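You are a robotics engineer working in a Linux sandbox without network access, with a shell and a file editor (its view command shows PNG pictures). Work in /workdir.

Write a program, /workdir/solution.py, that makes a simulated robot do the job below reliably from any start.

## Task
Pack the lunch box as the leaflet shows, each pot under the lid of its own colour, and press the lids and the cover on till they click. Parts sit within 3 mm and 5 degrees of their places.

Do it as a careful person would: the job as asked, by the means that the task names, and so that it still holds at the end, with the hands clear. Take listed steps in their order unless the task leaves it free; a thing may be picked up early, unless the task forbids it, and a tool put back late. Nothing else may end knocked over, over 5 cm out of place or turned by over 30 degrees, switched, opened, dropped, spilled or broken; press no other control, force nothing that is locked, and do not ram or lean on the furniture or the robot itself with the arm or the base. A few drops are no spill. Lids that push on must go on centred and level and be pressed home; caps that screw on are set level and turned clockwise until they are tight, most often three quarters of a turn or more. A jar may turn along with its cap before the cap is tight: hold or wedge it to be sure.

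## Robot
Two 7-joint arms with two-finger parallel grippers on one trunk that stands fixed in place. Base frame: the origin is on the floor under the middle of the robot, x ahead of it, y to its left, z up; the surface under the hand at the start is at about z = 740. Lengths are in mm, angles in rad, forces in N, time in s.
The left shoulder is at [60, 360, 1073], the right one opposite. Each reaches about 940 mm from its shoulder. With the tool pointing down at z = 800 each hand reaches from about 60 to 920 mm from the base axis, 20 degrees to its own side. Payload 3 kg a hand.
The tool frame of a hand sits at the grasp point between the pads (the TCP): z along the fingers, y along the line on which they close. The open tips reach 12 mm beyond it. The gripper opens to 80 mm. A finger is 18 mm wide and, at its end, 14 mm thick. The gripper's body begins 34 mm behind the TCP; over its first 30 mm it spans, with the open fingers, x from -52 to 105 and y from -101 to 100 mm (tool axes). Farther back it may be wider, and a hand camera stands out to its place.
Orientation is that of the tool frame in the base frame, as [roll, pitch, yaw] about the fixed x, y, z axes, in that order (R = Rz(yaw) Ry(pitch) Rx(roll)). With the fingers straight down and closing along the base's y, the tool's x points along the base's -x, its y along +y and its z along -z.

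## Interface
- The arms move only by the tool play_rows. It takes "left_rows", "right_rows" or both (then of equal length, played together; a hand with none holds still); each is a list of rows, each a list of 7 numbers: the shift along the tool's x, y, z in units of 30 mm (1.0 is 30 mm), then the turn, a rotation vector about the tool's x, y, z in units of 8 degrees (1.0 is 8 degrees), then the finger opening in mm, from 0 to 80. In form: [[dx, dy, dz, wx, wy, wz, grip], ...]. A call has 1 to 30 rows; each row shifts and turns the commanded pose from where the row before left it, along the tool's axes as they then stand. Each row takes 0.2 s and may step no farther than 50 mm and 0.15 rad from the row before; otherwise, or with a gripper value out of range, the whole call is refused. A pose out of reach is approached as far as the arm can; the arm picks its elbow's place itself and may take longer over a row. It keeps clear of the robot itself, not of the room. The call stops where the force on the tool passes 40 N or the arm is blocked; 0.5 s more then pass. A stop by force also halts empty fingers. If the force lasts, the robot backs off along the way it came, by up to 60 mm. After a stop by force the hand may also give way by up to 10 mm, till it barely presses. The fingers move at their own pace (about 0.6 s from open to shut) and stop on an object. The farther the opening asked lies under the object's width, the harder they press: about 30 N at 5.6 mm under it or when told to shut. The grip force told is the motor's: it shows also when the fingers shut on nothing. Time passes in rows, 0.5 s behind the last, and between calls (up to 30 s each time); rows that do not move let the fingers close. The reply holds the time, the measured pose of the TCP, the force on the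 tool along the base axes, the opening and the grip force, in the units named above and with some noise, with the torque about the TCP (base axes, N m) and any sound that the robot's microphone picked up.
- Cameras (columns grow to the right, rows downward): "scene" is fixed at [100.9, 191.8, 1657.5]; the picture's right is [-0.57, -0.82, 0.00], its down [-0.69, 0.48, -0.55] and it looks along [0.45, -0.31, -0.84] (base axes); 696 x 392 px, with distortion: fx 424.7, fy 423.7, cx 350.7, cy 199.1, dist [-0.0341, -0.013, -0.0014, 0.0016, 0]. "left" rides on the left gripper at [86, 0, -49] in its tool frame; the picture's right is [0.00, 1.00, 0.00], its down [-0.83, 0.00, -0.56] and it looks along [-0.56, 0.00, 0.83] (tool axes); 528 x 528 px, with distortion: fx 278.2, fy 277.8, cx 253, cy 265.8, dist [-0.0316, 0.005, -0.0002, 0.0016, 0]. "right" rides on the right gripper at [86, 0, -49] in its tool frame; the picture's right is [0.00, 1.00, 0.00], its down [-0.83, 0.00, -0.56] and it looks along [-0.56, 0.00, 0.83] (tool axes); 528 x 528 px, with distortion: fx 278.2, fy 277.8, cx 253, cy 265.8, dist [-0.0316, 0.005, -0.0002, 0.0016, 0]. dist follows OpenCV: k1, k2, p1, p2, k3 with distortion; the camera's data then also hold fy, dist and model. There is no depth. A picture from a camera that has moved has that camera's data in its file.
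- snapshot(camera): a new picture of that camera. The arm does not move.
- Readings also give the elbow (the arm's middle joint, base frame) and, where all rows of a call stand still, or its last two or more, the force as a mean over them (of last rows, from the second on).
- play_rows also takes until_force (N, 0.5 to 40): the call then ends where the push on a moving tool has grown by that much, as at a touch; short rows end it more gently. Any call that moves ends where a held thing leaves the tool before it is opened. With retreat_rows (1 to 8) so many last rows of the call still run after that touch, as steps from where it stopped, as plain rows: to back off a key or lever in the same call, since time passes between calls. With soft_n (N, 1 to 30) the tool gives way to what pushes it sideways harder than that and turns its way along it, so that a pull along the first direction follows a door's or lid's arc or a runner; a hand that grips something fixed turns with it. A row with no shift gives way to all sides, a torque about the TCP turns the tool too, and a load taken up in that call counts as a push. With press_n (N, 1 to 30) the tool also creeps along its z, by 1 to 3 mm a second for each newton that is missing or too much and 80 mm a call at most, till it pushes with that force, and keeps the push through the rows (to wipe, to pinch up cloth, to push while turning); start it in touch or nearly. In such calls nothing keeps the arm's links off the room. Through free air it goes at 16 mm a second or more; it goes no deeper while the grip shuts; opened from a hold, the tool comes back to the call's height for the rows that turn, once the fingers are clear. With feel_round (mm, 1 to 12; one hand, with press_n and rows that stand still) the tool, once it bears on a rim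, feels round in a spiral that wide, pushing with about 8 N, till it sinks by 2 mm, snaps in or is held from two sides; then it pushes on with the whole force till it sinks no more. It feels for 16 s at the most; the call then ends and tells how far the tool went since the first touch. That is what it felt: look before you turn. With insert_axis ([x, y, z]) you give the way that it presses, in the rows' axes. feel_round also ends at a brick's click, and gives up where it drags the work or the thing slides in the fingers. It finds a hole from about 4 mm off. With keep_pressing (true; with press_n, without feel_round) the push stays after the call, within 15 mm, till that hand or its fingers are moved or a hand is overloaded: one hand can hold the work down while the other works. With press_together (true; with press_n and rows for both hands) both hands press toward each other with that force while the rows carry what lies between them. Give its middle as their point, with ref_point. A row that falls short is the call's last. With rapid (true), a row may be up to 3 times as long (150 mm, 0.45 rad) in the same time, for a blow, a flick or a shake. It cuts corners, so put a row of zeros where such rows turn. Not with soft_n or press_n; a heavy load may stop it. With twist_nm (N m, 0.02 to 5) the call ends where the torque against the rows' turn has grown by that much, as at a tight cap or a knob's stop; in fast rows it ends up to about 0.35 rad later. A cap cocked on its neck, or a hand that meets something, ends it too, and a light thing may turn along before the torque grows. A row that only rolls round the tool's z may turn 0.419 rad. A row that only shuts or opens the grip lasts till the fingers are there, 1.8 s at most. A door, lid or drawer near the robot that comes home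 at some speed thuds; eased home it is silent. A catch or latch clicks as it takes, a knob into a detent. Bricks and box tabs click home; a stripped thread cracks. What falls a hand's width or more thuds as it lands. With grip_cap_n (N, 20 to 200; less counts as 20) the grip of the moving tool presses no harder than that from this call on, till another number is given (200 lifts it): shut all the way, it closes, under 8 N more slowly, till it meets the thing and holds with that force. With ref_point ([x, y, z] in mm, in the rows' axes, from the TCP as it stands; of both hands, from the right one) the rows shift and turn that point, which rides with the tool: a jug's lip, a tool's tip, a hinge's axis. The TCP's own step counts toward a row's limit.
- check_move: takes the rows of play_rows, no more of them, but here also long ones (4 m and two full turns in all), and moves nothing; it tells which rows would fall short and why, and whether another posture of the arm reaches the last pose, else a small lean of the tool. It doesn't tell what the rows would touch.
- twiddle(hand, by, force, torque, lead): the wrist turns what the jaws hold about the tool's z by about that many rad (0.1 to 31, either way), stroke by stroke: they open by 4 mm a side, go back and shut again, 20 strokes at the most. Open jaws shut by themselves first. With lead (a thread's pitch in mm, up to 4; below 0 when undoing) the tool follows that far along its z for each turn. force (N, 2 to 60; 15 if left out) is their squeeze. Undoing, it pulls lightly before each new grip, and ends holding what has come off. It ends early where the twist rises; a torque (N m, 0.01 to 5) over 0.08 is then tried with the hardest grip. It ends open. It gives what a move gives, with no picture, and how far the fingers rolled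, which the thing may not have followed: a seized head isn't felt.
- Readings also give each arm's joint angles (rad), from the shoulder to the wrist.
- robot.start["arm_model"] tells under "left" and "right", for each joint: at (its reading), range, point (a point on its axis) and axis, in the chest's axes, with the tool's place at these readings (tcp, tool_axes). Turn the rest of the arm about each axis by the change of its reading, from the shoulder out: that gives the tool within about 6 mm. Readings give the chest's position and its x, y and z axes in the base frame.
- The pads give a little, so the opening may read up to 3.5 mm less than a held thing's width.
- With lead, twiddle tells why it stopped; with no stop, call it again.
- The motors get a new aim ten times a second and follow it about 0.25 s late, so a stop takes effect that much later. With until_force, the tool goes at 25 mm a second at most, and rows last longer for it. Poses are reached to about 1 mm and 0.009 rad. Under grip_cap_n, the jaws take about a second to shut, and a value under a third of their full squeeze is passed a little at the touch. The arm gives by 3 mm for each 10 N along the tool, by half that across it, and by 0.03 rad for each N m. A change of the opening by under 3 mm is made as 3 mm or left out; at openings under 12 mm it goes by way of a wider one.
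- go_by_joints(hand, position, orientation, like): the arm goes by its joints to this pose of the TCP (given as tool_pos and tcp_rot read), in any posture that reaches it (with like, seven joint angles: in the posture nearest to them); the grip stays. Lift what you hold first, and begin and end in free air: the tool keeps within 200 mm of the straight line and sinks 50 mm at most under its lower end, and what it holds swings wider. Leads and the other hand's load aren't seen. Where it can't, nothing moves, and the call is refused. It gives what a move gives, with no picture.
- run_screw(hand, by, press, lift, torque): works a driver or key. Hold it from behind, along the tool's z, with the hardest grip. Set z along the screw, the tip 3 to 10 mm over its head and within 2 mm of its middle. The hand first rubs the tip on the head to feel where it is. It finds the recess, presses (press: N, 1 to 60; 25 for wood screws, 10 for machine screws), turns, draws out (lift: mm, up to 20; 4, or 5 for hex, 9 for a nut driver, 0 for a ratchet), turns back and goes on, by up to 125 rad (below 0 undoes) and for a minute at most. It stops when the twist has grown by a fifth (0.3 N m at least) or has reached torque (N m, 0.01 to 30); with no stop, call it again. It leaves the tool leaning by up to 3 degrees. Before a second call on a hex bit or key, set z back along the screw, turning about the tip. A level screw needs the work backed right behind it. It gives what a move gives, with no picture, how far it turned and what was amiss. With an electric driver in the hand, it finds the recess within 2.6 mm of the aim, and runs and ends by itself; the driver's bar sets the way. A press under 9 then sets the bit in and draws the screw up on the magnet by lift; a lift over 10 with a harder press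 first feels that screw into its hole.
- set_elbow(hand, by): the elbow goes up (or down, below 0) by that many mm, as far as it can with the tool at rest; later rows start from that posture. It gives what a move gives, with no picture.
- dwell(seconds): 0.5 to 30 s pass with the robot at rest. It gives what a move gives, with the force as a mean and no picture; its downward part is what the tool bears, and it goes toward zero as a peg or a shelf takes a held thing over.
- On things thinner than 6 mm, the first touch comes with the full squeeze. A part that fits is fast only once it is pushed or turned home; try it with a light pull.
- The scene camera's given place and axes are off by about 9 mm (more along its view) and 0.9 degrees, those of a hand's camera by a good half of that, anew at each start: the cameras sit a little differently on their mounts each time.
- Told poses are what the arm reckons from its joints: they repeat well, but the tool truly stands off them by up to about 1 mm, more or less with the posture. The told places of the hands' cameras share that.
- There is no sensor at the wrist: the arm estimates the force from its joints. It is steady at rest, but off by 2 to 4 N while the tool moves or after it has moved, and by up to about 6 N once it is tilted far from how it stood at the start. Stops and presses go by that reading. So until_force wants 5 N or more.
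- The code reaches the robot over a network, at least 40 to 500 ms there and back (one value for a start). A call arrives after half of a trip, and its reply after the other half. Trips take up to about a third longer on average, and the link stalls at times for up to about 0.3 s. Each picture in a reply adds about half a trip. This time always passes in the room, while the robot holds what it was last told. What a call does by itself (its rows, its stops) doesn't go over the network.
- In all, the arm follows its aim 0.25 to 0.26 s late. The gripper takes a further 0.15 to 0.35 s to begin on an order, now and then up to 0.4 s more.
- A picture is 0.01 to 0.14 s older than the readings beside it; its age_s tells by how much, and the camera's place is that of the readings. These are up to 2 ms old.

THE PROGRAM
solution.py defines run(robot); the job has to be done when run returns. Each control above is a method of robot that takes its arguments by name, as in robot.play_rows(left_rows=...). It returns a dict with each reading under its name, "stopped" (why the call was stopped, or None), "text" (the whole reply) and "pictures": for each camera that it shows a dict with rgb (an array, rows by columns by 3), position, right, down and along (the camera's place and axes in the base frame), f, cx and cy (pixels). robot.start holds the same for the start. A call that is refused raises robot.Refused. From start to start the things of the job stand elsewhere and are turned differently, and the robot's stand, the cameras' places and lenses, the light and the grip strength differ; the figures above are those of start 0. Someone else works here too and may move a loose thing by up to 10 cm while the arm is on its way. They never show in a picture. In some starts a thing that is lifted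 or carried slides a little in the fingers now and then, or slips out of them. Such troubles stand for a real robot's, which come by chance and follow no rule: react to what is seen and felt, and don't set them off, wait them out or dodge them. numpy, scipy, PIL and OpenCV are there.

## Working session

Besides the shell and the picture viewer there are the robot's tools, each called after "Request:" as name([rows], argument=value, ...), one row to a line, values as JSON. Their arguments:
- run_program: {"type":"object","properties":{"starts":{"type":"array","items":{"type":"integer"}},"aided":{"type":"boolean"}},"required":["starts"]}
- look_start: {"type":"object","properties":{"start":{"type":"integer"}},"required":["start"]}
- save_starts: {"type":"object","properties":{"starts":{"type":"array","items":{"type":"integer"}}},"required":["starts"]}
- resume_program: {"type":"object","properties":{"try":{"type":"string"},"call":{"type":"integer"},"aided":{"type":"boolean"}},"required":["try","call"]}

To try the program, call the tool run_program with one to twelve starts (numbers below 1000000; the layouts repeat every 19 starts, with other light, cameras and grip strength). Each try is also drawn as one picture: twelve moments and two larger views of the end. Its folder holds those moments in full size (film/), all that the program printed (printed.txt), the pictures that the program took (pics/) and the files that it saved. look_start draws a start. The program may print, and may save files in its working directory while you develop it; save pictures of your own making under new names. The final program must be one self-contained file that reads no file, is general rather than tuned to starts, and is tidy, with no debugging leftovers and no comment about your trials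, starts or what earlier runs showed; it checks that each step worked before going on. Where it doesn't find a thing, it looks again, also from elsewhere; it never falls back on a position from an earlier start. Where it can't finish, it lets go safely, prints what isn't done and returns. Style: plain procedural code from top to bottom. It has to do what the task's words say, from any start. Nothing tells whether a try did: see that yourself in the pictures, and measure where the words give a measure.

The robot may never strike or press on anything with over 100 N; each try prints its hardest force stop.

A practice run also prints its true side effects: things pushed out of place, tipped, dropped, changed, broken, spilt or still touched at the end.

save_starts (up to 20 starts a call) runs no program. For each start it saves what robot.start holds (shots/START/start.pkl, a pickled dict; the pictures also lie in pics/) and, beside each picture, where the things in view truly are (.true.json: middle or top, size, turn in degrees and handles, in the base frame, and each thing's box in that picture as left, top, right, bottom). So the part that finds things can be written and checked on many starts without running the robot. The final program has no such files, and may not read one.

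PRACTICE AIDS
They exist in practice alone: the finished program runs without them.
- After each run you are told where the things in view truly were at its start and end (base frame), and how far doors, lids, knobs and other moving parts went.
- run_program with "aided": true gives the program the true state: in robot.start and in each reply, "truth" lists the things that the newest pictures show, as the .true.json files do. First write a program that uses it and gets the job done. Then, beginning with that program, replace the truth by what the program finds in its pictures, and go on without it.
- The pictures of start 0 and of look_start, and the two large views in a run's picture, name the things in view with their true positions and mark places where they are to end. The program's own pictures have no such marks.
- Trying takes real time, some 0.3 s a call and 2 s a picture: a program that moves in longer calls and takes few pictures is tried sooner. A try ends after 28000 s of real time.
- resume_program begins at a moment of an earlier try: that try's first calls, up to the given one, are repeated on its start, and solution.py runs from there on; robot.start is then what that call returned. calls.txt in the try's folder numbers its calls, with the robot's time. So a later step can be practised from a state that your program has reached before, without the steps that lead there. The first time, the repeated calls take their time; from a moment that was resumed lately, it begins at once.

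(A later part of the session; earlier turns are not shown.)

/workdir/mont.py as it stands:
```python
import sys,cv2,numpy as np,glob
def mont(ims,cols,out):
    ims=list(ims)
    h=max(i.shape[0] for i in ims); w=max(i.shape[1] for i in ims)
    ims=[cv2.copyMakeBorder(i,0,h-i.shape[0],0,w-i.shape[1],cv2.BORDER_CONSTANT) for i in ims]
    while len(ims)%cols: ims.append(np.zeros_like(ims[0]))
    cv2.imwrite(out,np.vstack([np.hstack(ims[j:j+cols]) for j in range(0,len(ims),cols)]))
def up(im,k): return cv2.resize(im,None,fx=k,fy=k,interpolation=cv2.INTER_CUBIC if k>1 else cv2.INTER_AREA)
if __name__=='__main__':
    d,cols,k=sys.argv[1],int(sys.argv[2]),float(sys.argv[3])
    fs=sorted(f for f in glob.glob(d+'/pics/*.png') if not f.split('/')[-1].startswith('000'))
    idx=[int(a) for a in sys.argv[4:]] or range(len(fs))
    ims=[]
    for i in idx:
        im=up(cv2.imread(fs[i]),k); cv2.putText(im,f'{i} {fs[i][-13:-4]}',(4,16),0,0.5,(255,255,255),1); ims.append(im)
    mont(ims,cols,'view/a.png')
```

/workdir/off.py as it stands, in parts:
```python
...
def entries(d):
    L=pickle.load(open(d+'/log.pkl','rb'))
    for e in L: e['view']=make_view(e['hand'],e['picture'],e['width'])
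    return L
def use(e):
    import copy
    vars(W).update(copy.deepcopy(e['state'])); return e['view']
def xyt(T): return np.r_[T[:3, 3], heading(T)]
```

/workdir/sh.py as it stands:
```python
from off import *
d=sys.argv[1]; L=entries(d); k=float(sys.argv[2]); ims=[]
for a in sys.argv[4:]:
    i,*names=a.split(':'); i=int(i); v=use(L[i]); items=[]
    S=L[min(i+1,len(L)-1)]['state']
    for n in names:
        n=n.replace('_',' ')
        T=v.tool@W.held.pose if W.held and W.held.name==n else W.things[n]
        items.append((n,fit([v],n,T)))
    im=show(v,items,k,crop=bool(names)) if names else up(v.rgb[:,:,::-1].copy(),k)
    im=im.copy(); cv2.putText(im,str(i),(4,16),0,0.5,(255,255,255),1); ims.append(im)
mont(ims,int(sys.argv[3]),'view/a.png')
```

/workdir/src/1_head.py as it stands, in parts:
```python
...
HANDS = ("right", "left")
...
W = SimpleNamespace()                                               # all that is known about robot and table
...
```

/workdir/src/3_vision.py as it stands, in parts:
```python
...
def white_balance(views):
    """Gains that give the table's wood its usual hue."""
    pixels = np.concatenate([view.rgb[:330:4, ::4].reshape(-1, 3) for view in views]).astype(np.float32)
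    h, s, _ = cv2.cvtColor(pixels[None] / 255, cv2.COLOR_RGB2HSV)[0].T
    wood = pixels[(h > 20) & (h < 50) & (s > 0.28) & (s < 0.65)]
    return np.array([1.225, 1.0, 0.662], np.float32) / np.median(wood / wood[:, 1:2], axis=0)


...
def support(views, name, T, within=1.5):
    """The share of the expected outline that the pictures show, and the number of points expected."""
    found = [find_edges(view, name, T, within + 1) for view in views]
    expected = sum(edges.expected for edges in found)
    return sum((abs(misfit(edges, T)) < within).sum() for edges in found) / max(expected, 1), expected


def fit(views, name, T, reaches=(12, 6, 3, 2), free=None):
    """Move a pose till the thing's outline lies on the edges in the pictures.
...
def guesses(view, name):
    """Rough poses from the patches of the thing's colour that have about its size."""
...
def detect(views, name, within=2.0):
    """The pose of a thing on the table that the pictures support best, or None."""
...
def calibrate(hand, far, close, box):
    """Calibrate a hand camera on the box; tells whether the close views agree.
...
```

View /workdir/view/a.png

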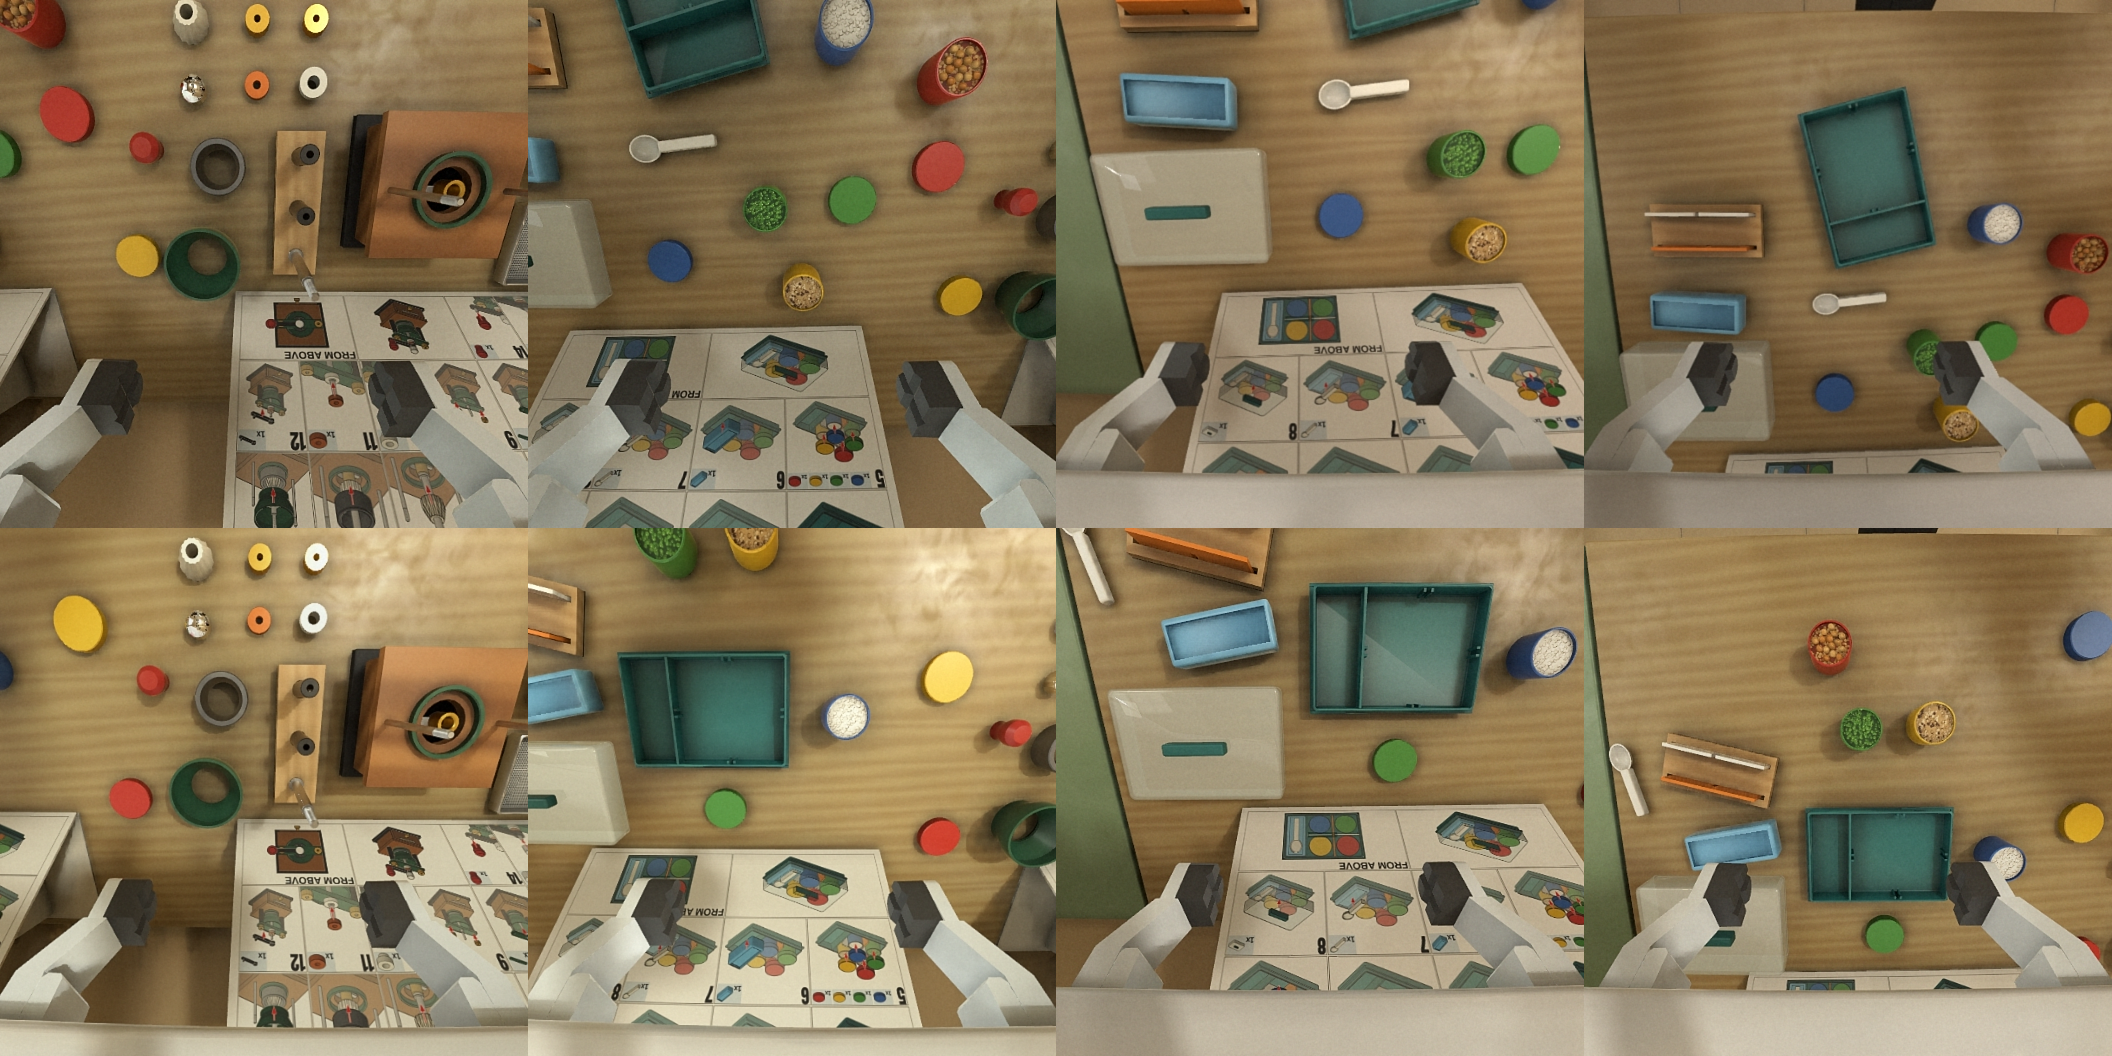

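```bash
cd /workdir && for k in 23 30; do grep PIC runs/020_start$k/dev.txt | awk '{print $4}' | uniq -c | tr '\n' ' '; echo; done; cat > t18.py <<'EOF'
from off import *
for d in sys.argv[1:]:
    L=entries(d); V=[e['view'] for e in L]
    use(L[0]); views=V[:9]; W.things={}; W.mount={h:np.eye(4) for h in HANDS}
    W.balance = {hand: white_balance([view for view in views if view.hand == hand]) for hand in HANDS}
    print(d,W.balance)
    R=[v for v in views if v.hand=='right']
    for v in R:
        for T in guesses(v,'box'):
            T2=fit([v],'box',T,(12,6,3)); T3=fit(R,'box',T2,(5,3))
            print(xyt(T),xyt(T2),support([v],'box',T2),support(R,'box',T3,4))
    box=detect(R,'box',4); print(box is not None and xyt(box))
    if box is not None:
        W.things['box']=box
        close={'right':V[9:15],'left':V[15:21]}
        for h in HANDS:
            print(h,calibrate(h,[v for v in views if v.hand==h],close[h],box),[support([v],'box',W.things['box'],2.5) for v in close[h]])
EOF
python3 t18.py runs/020_start23 runs/020_start30
```

```text
     36 get_bearings>survey 
     36 get_bearings>survey 
runs/020_start23 {'right': array([0.98, 1.  , 1.01], dtype=float32), 'left': array([1.01, 1.  , 1.01], dtype=float32)}
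[434.24 -90.59 740.    13.83] [435.22 -90.86 740.    13.86] (np.float64(0.0106951871657754), 187) (np.float64(0.7665615141955836), 317)
False
runs/020_start30 {'right': array([1.01, 1.  , 1.02], dtype=float32), 'left': array([1.02, 1.  , 1.03], dtype=float32)}
[628.6  -80.09 740.    90.18] [628.78 -82.64 740.    90.24] (np.float64(0.08372093023255814), 215) (np.float64(0.4090019569471624), 511)
[620.78 -78.16 740.    90.58] [618.3  -78.25 740.    90.34] (np.float64(0.026143790849673203), 153) (np.float64(0.5068493150684932), 511)
False
```

```bash
cd /workdir && grep -n -m1 'TAKE orange' runs/020_start22/dev.txt; awk '/TAKE white/{f=1} f' runs/020_start22/dev.txt | tr -s ' ' | cut -c1-190 | head -120
```

```text
152:TAKE orange divider right pack cost 0 slant 0 [ 504. -341.  744.   91.] [ 583. -149.  744.   74.]
TAKE white divider right pack cost 7 slant 0 [ 461. -342. 744. 91.] [ 583. -149. 744. -16.]
 [73] take_turn>park>move l n=30 pos [ 411.2 439.2 1019.8] F [-0.9 -0.6 0.9] w 80.1 0.1
 [74] take_turn>park>move l n=6 pos [ 379.5 559.8 1020.1] F [-0.5 -0.1 0.8] w 80.1 0.1
 [75] approach>travel>move r n=2 pos [ 380.1 -600.9 1019.5] F [ 2.5 0.5 -1.3] w 15.6 0.0
 [76] approach>travel>move r n=13 pos [ 460.9 -342.3 1019.7] F [2.4 0.1 0.2] w 15.6 0.1
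 [77] approach>travel>move r n=8 pos [ 460.5 -342.8 815.6] F [ 2. -0.2 0.1] w 15.6 0.0
 [78] PIC 21 take>approach>approach
SPOT white divider True 0.99/162 change [ 0.44 0.41 0. -0.07] err [ 0.64 0.29 -0.08]
 [79] take>line_up>move r n=3 pos [ 460.8 -342.7 802. ] F [ 0.4 0.5 -0.8] w 15.6 0.0
 [80] pack>take>line_up r n=4 pos [ 460.7 -342.6 791.6] F [ 0.8 1.2 -0.4] w 15.6 0.0
 [81] pack>take>line_up r n=4 pos [ 460.5 -341.8 791.3] F [ 1.6 1.5 -0.5] w 15.6 0.1
 [82] pack>take>line_up r n=4 pos [ 460.7 -341.8 791.7] F [1.7 0.5 0.9] w 15.6 0.1
 [83] pack>take>line_up r n=4 pos [ 460.1 -341.3 791.5] F [2.7 0.8 0.1] w 15.6 0.1
 [84] pack>take>lower r n=6 pos [ 460.4 -341.5 773.8] F [1.3 1.8 0. ] w 15.6 0.1
 [85] pack>take>set_grip r n=3 pos [ 460.3 -341.5 773.8] F [ 1.3 1.7 -0.1] w 3.4 39.0
 [86] pack>rise>move r n=7 pos [ 460.1 -341.1 797.8] F [ 1. 2.3 -0.7] w 3.4 39.1
 [87] insert>travel>move r n=3 pos [ 459.7 -341.7 841.9] F [ 1.4 0.2 -0.5] w 3.4 39.0
 [88] insert>travel>move r n=15 pos [ 557.5 -142.2 841.6] F [-0.5 0.8 1. ] w 3.4 39.0
 [89] insert>travel>move r n=2 pos [ 557.4 -142.2 841.9] F [-0.3 1.2 0.7] w 3.4 39.1
 [90] PIC 22 pack>insert
HOLD white divider [-0.35 0.01 -0. 0.13] 1.00/142 true [-0.2 1.1 -0.1 0. ]
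SPOT box True 0.98/355 change [0.05 0.25 0. 0.14] err [ 0.13 -0.56 0.09]
 [91] pack>insert>move r n=2 pos [ 583. -150.2 833.9] F [ 0.8 -1. 0.9] w 3.4 39.0
 [92] insert>line_up>move r n=5 pos [ 582.9 -150.2 808.4] F [ 1.3 -0.1 -0.8] w 3.4 39.2
 [93] pack>insert>line_up r n=4 pos [ 582.9 -150.3 797.7] F [ 2. 0.5 -0.8] w 3.4 39.4
 [94] pack>insert>line_up r n=4 pos [ 583.3 -148.5 797.9] F [ 1.3 0.8 -0.7] w 3.4 38.9
 [95] pack>insert>line_up r n=4 pos [ 583.1 -148.5 798.2] F [0.6 1.1 0. ] w 3.4 39.0
 [96] pack>insert>line_up r n=4 pos [ 582.4 -147.8 797.9] F [0.5 1.4 0.1] w 3.4 39.1
 [97] pack>insert>line_up r n=4 pos [ 582.5 -148.4 798.3] F [0.3 0.9 0.4] w 3.4 38.9
 [98] pack>insert>lower r n=26 pos [ 582.4 -148.5 776.5] F [-0.5 1.1 1. ] w 3.4 38.8 stopped in row 26 (right hand): the force on the tool changed by as much as was asked; the commanded pose
white divider short by 2.7
 [99] pack>insert>move r n=11 pos [ 582.2 -148.7 833.7] F [ 0.7 1.3 -0.8] w 3.4 38.7
 [100] insert>travel>move r n=2 pos [ 582.3 -148.4 841.3] F [ 1.8 0.9 -1.2] w 3.4 39.2
 [101] insert>travel>move r n=2 pos [ 556.9 -141.1 841.5] F [ 2.3 -0.3 -0.4] w 3.4 39.1
 [102] insert>travel>move r n=2 pos [ 557. -141.2 841.4] F [ 2.4 -0.4 -0.3] w 3.4 38.9
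 [103] PIC 23 pack>insert
HOLD white divider [-1.01 0.09 -0. 0.01] 0.98/144 true [ 1. 0.3 -2.4 0. ]
SPOT box True 0.98/354 change [ 0.21 -0.09 0. -0.04] err [-0.05 -0.41 0.05]
 [104] pack>insert>move r n=2 pos [ 583. -148.6 833. ] F [0.1 0.1 0. ] w 3.4 38.8
 [105] insert>line_up>move r n=5 pos [ 583. -148.7 807.6] F [1.5 0.6 0.4] w 3.4 38.9
 [106] pack>insert>line_up r n=4 pos [ 582.7 -148.2 797.4] F [1.1 0.9 0.5] w 3.4 39.5
 [107] pack>insert>line_up r n=4 pos [ 583.6 -148.6 797.8] F [1. 0.9 0.6] w 3.4 38.7
 [108] pack>insert>line_up r n=4 pos [ 583.5 -148.8 798.1] F [ 0.5 1.2 -0.4] w 3.4 38.9
 [109] pack>insert>lower r n=26 pos [ 583.5 -148.2 797.1] F [-0.8 1.1 0.7] w 3.4 38.6 stopped in row 5 (right hand): the force on the tool changed by as much as was asked; the commanded pose
white divider short by 23.2
 [110] pack>insert>move r n=8 pos [ 583.1 -148.4 833.8] F [0.8 0.8 0.1] w 3.4 39.1
 [111] insert>travel>move r n=2 pos [ 583.3 -148.3 841.6] F [1.1 0.5 0.6] w 3.4 38.5
 [112] insert>travel>move r n=2 pos [ 558.3 -141.8 842.1] F [0.7 1. 0.5] w 3.4 39.1
 [113] insert>travel>move r n=2 pos [ 558.4 -141.9 842.1] F [0.6 0.8 0.5] w 3.4 39.2
 [114] PIC 24 pack>insert
HOLD white divider [ 0. 0.03 0. -0. ] 0.98/144 true [ 0.7 0.1 -2.1 0. ]
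SPOT box True 0.97/355 change [-0.36 0.07 0. 0.04] err [ 0.28 -0.57 0.08]
 [115] pack>insert>move r n=2 pos [ 584.4 -149.5 833.6] F [1.4 0.5 0.3] w 3.4 39.2
 [116] insert>line_up>move r n=5 pos [ 584.2 -149. 808.3] F [1.4 0.1 1.1] w 3.4 39.2
 [117] pack>insert>line_up r n=4 pos [ 584.5 -149.2 798.8] F [1.2 0. 0.9] w 3.4 38.9
 [118] pack>insert>lower r n=26 pos [ 584. -148.6 797.7] F [0. 0.3 1.3] w 3.4 39.0 stopped in row 5 (right hand): the force on the tool changed by as much as was asked; the commanded pose no
white divider short by 23.8
 [119] pack>insert>move r n=8 pos [ 585.7 -149.1 833.9] F [ 0.2 0.4 -0.2] w 3.4 39.1
 [120] insert>travel>move r n=2 pos [ 585.5 -149.4 842.2] F [ 0.4 0.5 -0.2] w 3.4 38.8
 [121] insert>travel>move r n=2 pos [ 558.9 -142. 841.8] F [ 0.9 -0.2 -0.2] w 3.4 39.0
 [122] insert>travel>move r n=2 pos [ 559. -142.2 841.7] F [ 0.8 -0.2 -0.3] w 3.4 38.6
 [123] PIC 25 pack>insert
HOLD white divider [ 0. -0.01 -0. -0. ] 0.98/144 true [ 0.4 0.5 -2.7 0. ]
SPOT box True 0.97/356 change [ 0.03 -0.02 0. 0.03] err [ 0.26 -0.55 0.11]
 [124] pack>insert>move r n=2 pos [ 583.4 -148.9 834.3] F [ 0.6 0.2 -0.7] w 3.4 38.9
 [125] insert>line_up>move r n=5 pos [ 583.4 -148.8 808.1] F [ 0.7 0.9 -0.7] w 3.4 39.0
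 [126] pack>insert>line_up r n=4 pos [ 583.8 -148.5 797.9] F [0.6 1.4 1. ] w 3.4 38.8
 [127] pack>insert>line_up r n=4 pos [ 583.7 -148.5 798.4] F [2.2 1.6 0.3] w 3.4 39.0
 [128] pack>insert>line_up r n=4 pos [ 583.4 -148.2 798.8] F [2.5 3. 0.9] w 3.4 39.1
 [129] pack>insert>lower r n=26 pos [ 582.6 -148.6 776.3] F [2.8 1.5 0.6] w 3.4 39.6 stopped in row 26 (right hand): the force on the tool changed by as much as was asked; the commanded pose
white divider short by 2.3
 [130] pack>let_go>set_grip r n=3 pos [ 582.6 -148.6 776.3] F [3.1 1.5 0. ] w 14.3 0.1
 [131] let_go>rise>move r n=8 pos [ 582.8 -148.7 803.8] F [ 1.9 0.5 -1.1] w 14.3 0.1
 [132] look_at_box>travel>move r n=3 pos [ 582.9 -148.3 844.7] F [1. 1.4 1. ] w 80.1 0.1
 [133] look_at_box>travel>move r n=2 pos [ 557.1 -140.6 845.2] F [ 1. 0.7 -0.5] w 80.1 0.1
 [134] look_at_box>travel>move r n=2 pos [ 557.2 -140.7 845.1] F [ 1.1 0.8 -0.4] w 80.1 0.0
 [135] PIC 26 pack>tidy>look_at_box
SPOT box True 0.98/380 change [-0.28 0.12 0. -0.05] err [ 0.49 -0.74 0.06]
PLACED white divider [-0.11 0.48] 1.00/116
TAKE orange divider right pack cost 0 slant 0 [ 504. -341. 744. 91.] [ 583. -149. 744. 74.]
 [136] approach>travel>move r n=2 pos [ 557.2 -140.7 845.1] F [ 1.1 0.8 -0.3] w 16.1 0.1
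 [137] approach>travel>move r n=15 pos [ 504.7 -325.2 844.4] F [1.4 0.8 0.3] w 16.1 0.1
 [138] approach>travel>move r n=2 pos [ 503.9 -325.3 815.4] F [ 0.2 1.4 -0.7] w 16.1 0.1
 [139] PIC 27 take>approach>approach
SPOT orange divider True 0.92/174 change [-1.34 1.14 0. -0.09] err [ 0.81 -1. -0.09]
 [140] take>line_up>move r n=3 pos [ 503.1 -326.3 801.1] F [1.1 0.7 1.4] w 16.1 0.0
 [141] pack>take>line_up r n=4 pos [ 503.4 -326.4 791. ] F [1. 0.1 1.6] w 16.1 0.1
 [142] pack>take>line_up r n=4 pos [ 502.8 -326.9 791.5] F [ 0.6 -0.5 0.2] w 16.1 0.0
 [143] pack>take>line_up r n=4 pos [ 502.3 -325.8 791.3] F [1.3 0.7 0.1] w 16.1 0.0
 [144] pack>take>line_up r n=4 pos [ 502.5 -326.7 790.8] F [0.9 0.9 0.2] w 16.1 0.0
 [145] pack>take>lower r n=6 pos [ 502.1 -326.8 774.6] F [1.1 0.9 0.2] w 16.1 0.0
 [146] pack>take>set_grip r n=3 pos [ 502.3 -326.8 774.7] F [1.3 0.9 0.3] w 3.1 39.3
 [147] pack>rise>move r n=7 pos [ 502.2 -326.9 797.9] F [ 1.5 -1.1 0.2] w 3.1 38.8
 [148] insert>travel>move r n=3 pos [ 502.1 -326.3 842.2] F [ 0.7 1.3 -1.4] w 3.1 39.2
 [149] insert>travel>move r n=8 pos [ 532.7 -224.9 842.6] F [ 1.4 -0.3 -0.1] w 0.0 30.7 stopped in row 4 (right hand): the held thing left the tool; the commanded pose is now the measured on
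 [150] PIC 28 pack>insert
LOST
TAKE orange divider left pack cost 5 slant 0 [ 531. -239. 740. -98.] [ 583. -149. 744. -106.]
 [151] take_turn>park>move r n=21 pos [ 379.2 -599.9 1019.6] F [ 1.4 1.4 -0.3] w 0.0 30.3
 [152] approach>travel>move l n=2 pos [ 379.3 560.1 1020.1] F [0.9 0.2 0.4] w 16.4 0.0
 [153] approach>travel>move l n=29 pos [ 526.8 -250.4 1017.5] F [0.1 0. 0.5] w 16.4 0.0
 [154] approach>travel>move l n=8 pos [ 528.2 -253.5 810.9] F [0. 0.6 0.1] w 16.4 0.1
 [155] PIC 29 take>approach>approach
SPOT orange divider False 0.02/169 change [ 0. 0. -0. -0.] err [-1.84 53.68 -6.52]
 [156] search>travel>move l n=6 pos [ 529.2 -253.9 958.9] F [ 0.4 -1.5 -0.4] w 16.4 0.0
 [157] search>travel>move l n=9 pos [ 504.7 -205.9 958.6] F [ 0.7 0.3 -0.6] w 16.4 0.0
 [158] search>travel>move l n=2 pos [ 504.7 -206. 958.4] F [ 0.8 0.2 -0.5] w 16.4 0.0
 [159] PIC 30 approach>approach>search
 [160] search>travel>move l n=2 pos [ 504.7 -206. 958.5] F [ 0.8 0.1 -0.4] w 16.4 0.0
 [161] search>travel>move l n=9 pos [ 522.5 -228.6 958.4] F [-0.5 1.2 -1.4] w 16.4 0.1
 [162] search>travel>move l n=2 pos [ 522.6 -228.6 958.5] F [-0.4 1.4 -1.4] w 16.4 0.1
 [163] PIC 31 approach>approach>search
 [164] search>survey>move l n=4 pos [ 516.2 -220. 1017.9] F [ 0.6 -0.3 -0.7] w 16.4 0.1
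 [165] search>survey>move l n=16 pos [ 539.7 201.1 1018.5] F [-0.5 -0.9 -0.6] w 16.4 0.0
 [166] PIC 32 approach>search>survey
 [167] search>survey>move l n=11 pos [ 738.4 401.2 1017.3] F [-0.2 0.6 -0.8] w 16.4 0.1
 [168] PIC 33 approach>search>survey
 [169] search>survey>move l n=8 pos [ 750. 202.7 1017.5] F [ 0.1 0.6 -1.2] w 16.4 0.1
 [170] PIC 34 approach>search>survey
 [171] search>survey>move l n=8 pos [ 683.1 11.7 1016.6] F [-0.2 0.1 -0.5] w 16.4 0.1
```

```bash
cd /workdir && for k in 20 24 26 28 29 31 32 33 37; do echo "== $k"; grep -E '^HOLD' runs/020_start$k/dev.txt | sed 's/.*true//' | tr -s ' ' | tr -d '\n' | sed 's/\[ /[/g'; echo;  grep -E 'short by' runs/020_start$k/dev.txt | awk '{printf "%s ", $NF}'; echo; grep -E '^(TAKE.*(ferry|drag)|LOST|SPOT.*False)' runs/020_start$k/dev.txt | tr -s ' '| cut -c1-100; done; ls runs/020_start22/film | head -20
```

```text
== 20
 [-0.9 1. -0.1 0. ] [-1.2 0.1 -0.2 0. ] [-1.3 0.1 -0.4 0. ] [-1.1 0.4 0.5 0. ] [-1.1 0.4 0.5 0. ] [-1.6 0. 0. 0. ] [-1.4 0.6 -0.2 0. ] [-0.8 0.4 0.2 0. ] [-1.2 0.7 0.2 0. ] [-1.4 0.6 0.5 0. ] [-0.2 -0.8 -0.3 0. ] [-1.2 -0.2 0.6 0. ] [-1.6 -0.1 -0.2 0. ] [-1.9 0.3 0.8 0. ] [-1. 0.5 -0. 0. ]
0.0 0.0 0.2 -0.1 -0.4 0.2 -1.0 -1.6 -0.8 -1.1 -1.3 1.0 -1.8 
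TAKE yellow lid left ferry cost 16 slant 0 [736. 160. 740. -66.] [510. -82. 740. -90.]
TAKE blue lid left drag cost 83 slant 28 [ 896. 145. 740. -120.] [ 816. 145. 740. -120.]
TAKE blue lid left drag cost 84 slant 28 [896. 145. 740. 60.] [816. 145. 740. 60.]
TAKE blue lid left ferry cost 71 slant 31 [895. 144. 740. -30.] [510. -82. 740. -90.]
== 24
 [-0.1 0.2 0.4 0. ] [0.4 0.6 0.2 0. ] [0.1 0.4 0.7 0. ] [0.5 0.5 -0. 0. ] [0.5 -0.3 0.3 0. ] [0.8 1.8 -0.3 0. ] [0.9 0.1 -0.2 0. ] [-0.4 0.1 0. 0. ] [-1.2 0.3 0.5 0. ] [-0.4 0.5 -0.1 0. ] [0.1 -0.1 0.8 0. ] [-1. 0.5 -0.3 0. ] [0.7 0.4 0.2 0. ] [-0.3 0.6 1.4 0. ] [0.7 0.5 0.7 0. ]
-0.2 14.1 -0.1 -0.1 -0.2 -0.0 0.1 -0.2 -1.3 -0.9 -0.6 -1.6 0.5 -0.8 
TAKE green pot right ferry cost 30 slant 12 [809. -81. 740. 39.] [510. -58. 740. 90.]
TAKE blue lid left drag cost 77 slant 18 [877. 287. 740. 75.] [815. 235. 740. 75.]
== 26
 [-0.3 -0.6 0.1 0. ] [0. -0.3 0.8 0. ] [-0.3 -0.8 -0.1 0. ] [-0.6 -1.1 0.3 0. ] [-0.6 -0.3 -0.4 0. ] [-0.1 -0. 0.1 0. ] [-0.4 -0.5 0.2 0. ] [0. -0.3 0.4 0. ] [-0. -0.6 0.7 0. ] [0.1 -0.2 0.4 0. ] [0.1 -0.6 0.2 2. ] [0.7 -0.6 0. 0. ] [-0.9 -0.7 -0.3 0. ] [-0.6 -0.4 0.1 0. ] [-0. -0. 0.4 1. ] [-0.6 -0.7 0.7 0. ] [0.5 -0.4 -0.2 1. ]
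-0.1 -0.3 0.2 -0.4 -0.1 -0.1 -1.2 3.0 -1.0 -1.8 -1.6 -0.9 0.8 -1.0 
SPOT orange divider False 0.36/187 change [ 0. -0. 0. -0.] err [ 0.34 1.81 -0.6 ]
TAKE red lid left ferry cost 17 slant 0 [731. 73. 740. -46.] [510. -82. 740. -90.]
TAKE yellow lid left ferry cost 43 slant 12 [851. 165. 740. -45.] [510. -82. 740. -90.]
TAKE green lid left ferry cost 44 slant 24 [827. 63. 740. -33.] [510. -82. 740. -90.]
SPOT cover False 0.00/113 change [0. 0. 0. 0.] err [-10.98 69.75 0.06]
== 28
 [-0.2 0.5 0.8 0. ] [-0.1 -0.1 0. 0. ] [0.8 0.1 -0.5 0. ] [0.1 -0.1 -0.1 0. ] [-0.1 0.8 -0. 0. ] [0.9 4.1 1.2 0. ] [0.8 -0.7 -0.2 0. ] [0.2 1.5 0.4 0. ] [1.2 1.1 0.1 0. ] [0.4 2.3 -0.3 3. ] [0.2 0.1 0.3 0. ] [-0.3 0.5 0.7 0. ] [0.5 -0. -0.6 0. ] [1.1 0.8 1.4 0. ] [1.2 0.5 0.1 0. ]
-0.5 0.1 -0.0 -0.3 -0.3 -0.1 -0.5 3.2 -0.6 -0.7 -0.8 -1.0 0.2 -0.9 
TAKE blue pot left ferry cost 50 slant 31 [899. 201. 740. -30.] [462. -34. 740. -90.]
== 29
 [-1.7 -0.1 -0.4 0. ] [-0.7 0. -0.1 0. ] [-1.6 0.4 -0.1 0. ] [-1.4 -0.4 0.2 0. ] [-2.3 -0.4 0.4 0. ] [-1.6 -1.1 0.1 0. ] [-1.5 0.2 0.1 0. ] [-1. 0.3 0.1 2. ] [-0.8 0.4 -0. 2. ] [-0.9 0.5 0. 4. ] [-1.8 0.3 0.5 0. ] [-2. -0.3 -0. 0. ] [-1.5 -0.1 0. 0. ] [-1.8 -0. 0.1 0. ] [-1.4 0.3 -0.4 0. ] [-1.1 -0. -0.2 0. ] [-1.4 -0.8 1. 0. ] [-1.9 -0.3 0. 0. ]
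-0.1 0.1 -0.1 -0.1 0.2 -0.1 4.0 4.1 3.9 -0.0 -0.2 -1.0 -1.1 -0.7 0.8 -0.1 
TAKE yellow lid left ferry cost 19 slant 0 [733. 135. 740. 29.] [486. -58. 740. -90.]
TAKE blue lid left ferry cost 50 slant 24 [858. 82. 740. -33.] [510. -82. 740. -90.]
TAKE blue lid left ferry cost 62 slant 34 [858. 82. 740. 162.] [486. -82. 740. -90.]
== 31
 [0.4 -0.3 0.8 0. ] [0.5 0.3 -0.1 0. ] [0.3 -0.3 0.4 0. ] [1. -0.8 0.3 0. ] [0.7 -0.7 0.5 0. ] [0.4 -0. -0.4 0. ] [-2.5 2. 0.1 0. ] [1. 0. -0.4 0. ] [1.5 0. 0.4 0. ] [1.2 -0. -0.6 0. ] [0.6 -0. -0.3 0. ] [1.1 0.5 0. 0. ] [-0.6 1.1 -0.1 0. ] [1.3 1.1 0. 0. ] [0.6 1.1 -0.3 0. ] [1. 1.7 -0.3 0. ] [-0.5 -1.1 -2. 0. ] [0.4 -0.1 0.2 0. ] [1. 0.4 -1.1 0. ] [1.2 0.1 0.6 0. ]
-0.3 -0.1 -0.6 0.8 -0.6 0.3 4.3 4.4 4.6 -0.7 -0.2 -1.6 3.9 4.3 3.4 0.3 -1.0 2.0 -1.0 
TAKE red lid left ferry cost 59 slant 31 [893. 192. 740. -45.] [486. -82. 740. -30.]
== 32
 [-0.8 1.6 -0.1 0. ] [-0.5 0.2 0.2 0. ] [-1.3 1.5 0.2 0. ] [-1.4 1. 0.6 0. ] [0.3 1.4 -0.6 0. ] [-1.3 0.3 0.8 0. ] [-0.5 0.6 -0.3 0. ] [-0.2 1.6 -0.2 0. ] [0.6 1.3 0.4 0. ] [0.3 1.3 -0. 0. ] [-0.4 1.3 0.2 0. ] [0.2 1.3 0.2 0. ] [-0.1 2. 0.3 0. ] [-1.5 -0.1 0.7 0. ] [-1.4 1.1 0.3 0. ] [-1.2 0.5 -0.1 1. ] [-1.2 0.3 0.2 0. ] [-0.8 0.7 -0.6 1. ] [-0.9 -0.1 0.5 0. ] [-0.1 1. -0.6 0. ]
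-0.1 0.1 0.0 0.0 -0.3 0.1 5.2 5.3 4.9 5.8 5.6 -0.9 -1.3 -1.1 -0.9 -1.3 0.7 -0.7 
TAKE red pot left ferry cost 31 slant 12 [818. 54. 740. -39.] [414. 86. 740. -90.]
TAKE yellow lid right ferry cost 30 slant 12 [802. -59. 740. 21.] [486. -58. 740. 90.]
LOST
TAKE yellow lid right ferry cost 30 slant 12 [801. -59. 740. 20.] [486. -58. 740. 90.]
LOST
TAKE spoon right ferry cost 52 slant 12 [ 648. -289. 740. 73.] [486. -58. 740. 90.]
SPOT spoon False 0.09/123 change [-0. 0. 0. 0.] err [15.65 41.28 9.72]
== 33
 [-1.5 -1.1 -0.4 0. ] [-1. -1.1 -0.1 0. ] [0.2 -0.1 0.2 0. ] [-0.7 -0.5 -0.1 0. ] [-1.2 0.1 0.1 0. ] [-0.7 -0.2 0.1 0. ] [-0.5 -0.1 0.8 0. ] [-0.8 -2.1 0.5 0. ] [-1.1 -0.7 0.6 0. ] [-1.4 0.5 0.6 1. ] [-0.7 -0.8 -0.3 0. ] [-1.6 -1.5 -0.2 1. ] [-1.2 -0.7 0.2 0. ] [-1. -0.9 0.4 0. ] [-0.4 -1.5 1. 0. ] [-0.8 -0.4 0.2 0. ]
0.1 -0.4 0.1 0.1 -0.0 0.1 -1.5 -1.7 -1.3 -1.0 -1.1 0.8 -1.2 
SPOT white divider False 0.11/170 change [ 0. 0. 0. -0.] err [ -90.92 -595.43 -11.99]
SPOT white divider False 0.15/171 change [ 0. 0. 0. -0.] err [ -90.95 -585.81 -12.08]
SPOT white divider False 0.08/170 change [0. 0. 0. 0.] err [ -90.4 -582.65 -12.09]
SPOT white divider False 0.19/170 change [ 0. 0. 0. -0.] err [-106.71 -585.18 -12.19]
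SPOT white divider False 0.27/172 change [ 0. 0. 0. -0.] err [-106.62 -590.62 -11.91]
TAKE yellow lid right ferry cost 48 slant 24 [845. -56. 740. 36.] [462. -34. 740. 90.]
TAKE green lid left ferry cost 44 slant 24 [839. 28. 740. -31.] [462. -34. 740. -90.]
TAKE green lid left ferry cost 44 slant 24 [839. 28. 740. -1.] [462. -34. 740. -90.]
TAKE ice pack right ferry cost 106 slant 24 [ 723. -303. 740. 89.] [438. -10. 740. 90.]
== 37
 [-0.6 0.2 -0. 0. ] [-0.2 1.5 -0.6 0. ] [-0.2 1.8 -0.4 0. ] [-0.4 1. 0.4 0. ] [-0.5 1.5 -0.1 0. ] [-0.5 0.5 -0.6 0. ] [-1.7 0.7 0.3 0. ] [-0.6 0.3 -0.2 0. ] [-0.3 0.1 0.4 0. ] [-1.8 0.6 -0.1 0. ] [-1.1 0.1 0.5 0. ] [-0.7 0.7 0.3 0. ] [-1.3 1.4 0.4 0. ] [-1.3 0.1 -0.2 1. ] [-1.4 0.5 0. 1. ] [-0.3 0.1 1.1 0. ] [-1.3 -0.2 -0.4 0. ]
0.0 20.9 21.1 21.3 0.0 0.1 -0.1 -0.1 -0.2 -1.7 -1.2 -1.1 -1.4 -2.1 0.6 -0.7 
SPOT white divider False 0.09/172 change [-0. 0. 0. 0.] err [-145.23 -583.5 3.75]
SPOT white divider False 0.04/173 change [-0. 0. 0. -0.] err [-144.94 -581.01 3.85]
TAKE green lid left ferry cost 148 slant 34 [900. 139. 740. 159.] [510. -34. 740. -90.]
TAKE green lid left ferry cost 228 slant 34 [900. 139. 740. 159.] [510. -34. 740. -90.]
00_0s.png
01_20s.png
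02_47s.png
03_68s.png
04_100s.png
05_123s.png
06_169s.png
07_199s.png
08_253s.png
09_300s.png
10_371s.png
11_431s.png
```

```bash
cd /workdir && python3 sh.py runs/020_start22 1 3 22 23 28 29 30 31 && awk '/\[171\]/{f=1} f' runs/020_start22/dev.txt | grep -E 'stopped|^[A-Za-z]' | tr -s ' ' | cut -c1-170 | head -50
```

```text
TAKE orange divider left pack cost 288 slant 0 [688. 473. 744. -0.] [ 583. -149. 744. -106.]
 [188] approach>travel>move l n=8 pos [700. 473.1 875.7] F [ 0.4 -0.6 1.2] w 16.4 0.1 stops so far: 1, the hardest at 40 N stopped in row 7 (left hand): the force on the 
TAKE orange divider left pack cost 289 slant 0 [688. 473. 744. 180.] [ 583. -149. 744. -106.]
 [192] approach>travel>move l n=7 pos [671.3 473.7 874.5] F [-0.9 -0.3 0.1] w 16.4 0.0 stops so far: 2, the hardest at 40 N stopped in row 6 (left hand): the force on the
TAKE orange divider left pack cost 368 slant 0 [688. 473. 744. -0.] [ 583. -149. 744. -106.]
 [196] approach>travel>move l n=7 pos [702.2 473. 875.7] F [-0.6 -0.4 1.6] w 16.4 0.0 stops so far: 3, the hardest at 40 N stopped in row 6 (left hand): the force on the 
TAKE orange divider left pack cost 369 slant 0 [688. 473. 744. 180.] [ 583. -149. 744. -106.]
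 [200] approach>travel>move l n=7 pos [672.5 472.4 875.3] F [ 0.4 -0.9 0.7] w 16.4 0.0 stops so far: 4, the hardest at 40 N stopped in row 6 (left hand): the force on the
TAKE orange divider left pack cost 448 slant 0 [688. 473. 744. -0.] [ 583. -149. 744. -106.]
 [204] approach>travel>move l n=7 pos [703.8 474. 875.8] F [-1.8 0.6 4.6] w 16.4 0.1 stops so far: 5, the hardest at 40 N stopped in row 6 (left hand): the force on the t
TAKE orange divider left pack cost 449 slant 0 [688. 473. 744. 180.] [ 583. -149. 744. -106.]
 [208] approach>travel>move l n=7 pos [671.7 472.8 874.5] F [-1.8 -0.7 1. ] w 16.4 0.1 stops so far: 6, the hardest at 40 N stopped in row 6 (left hand): the force on the
TAKE orange divider left pack cost 528 slant 0 [688. 473. 744. -0.] [ 583. -149. 744. -106.]
 [212] approach>travel>move l n=7 pos [702.3 473.6 875.9] F [-0.1 -0.8 4.6] w 16.4 0.2 stops so far: 7, the hardest at 40 N stopped in row 6 (left hand): the force on the
TAKE orange divider left pack cost 529 slant 0 [688. 473. 744. 180.] [ 583. -149. 744. -106.]
 [216] approach>travel>move l n=7 pos [672.2 474.1 875.1] F [-4.3 -0.5 3.3] w 16.4 0.1 stops so far: 8, the hardest at 40 N stopped in row 6 (left hand): the force on the
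FINAL wd 0.8/0/-0 od 152.9/-18/15 rp 253.0/-4 yp 366.2/-4 gp 161.2/-4 bp 300.4/-4 rl 383.0/-37 yl 306.2/-37 gl 242.0/-37 bl 445.7/-37 ip 238.1/-4/13 ss 351.8/-32/81 cc 28
```

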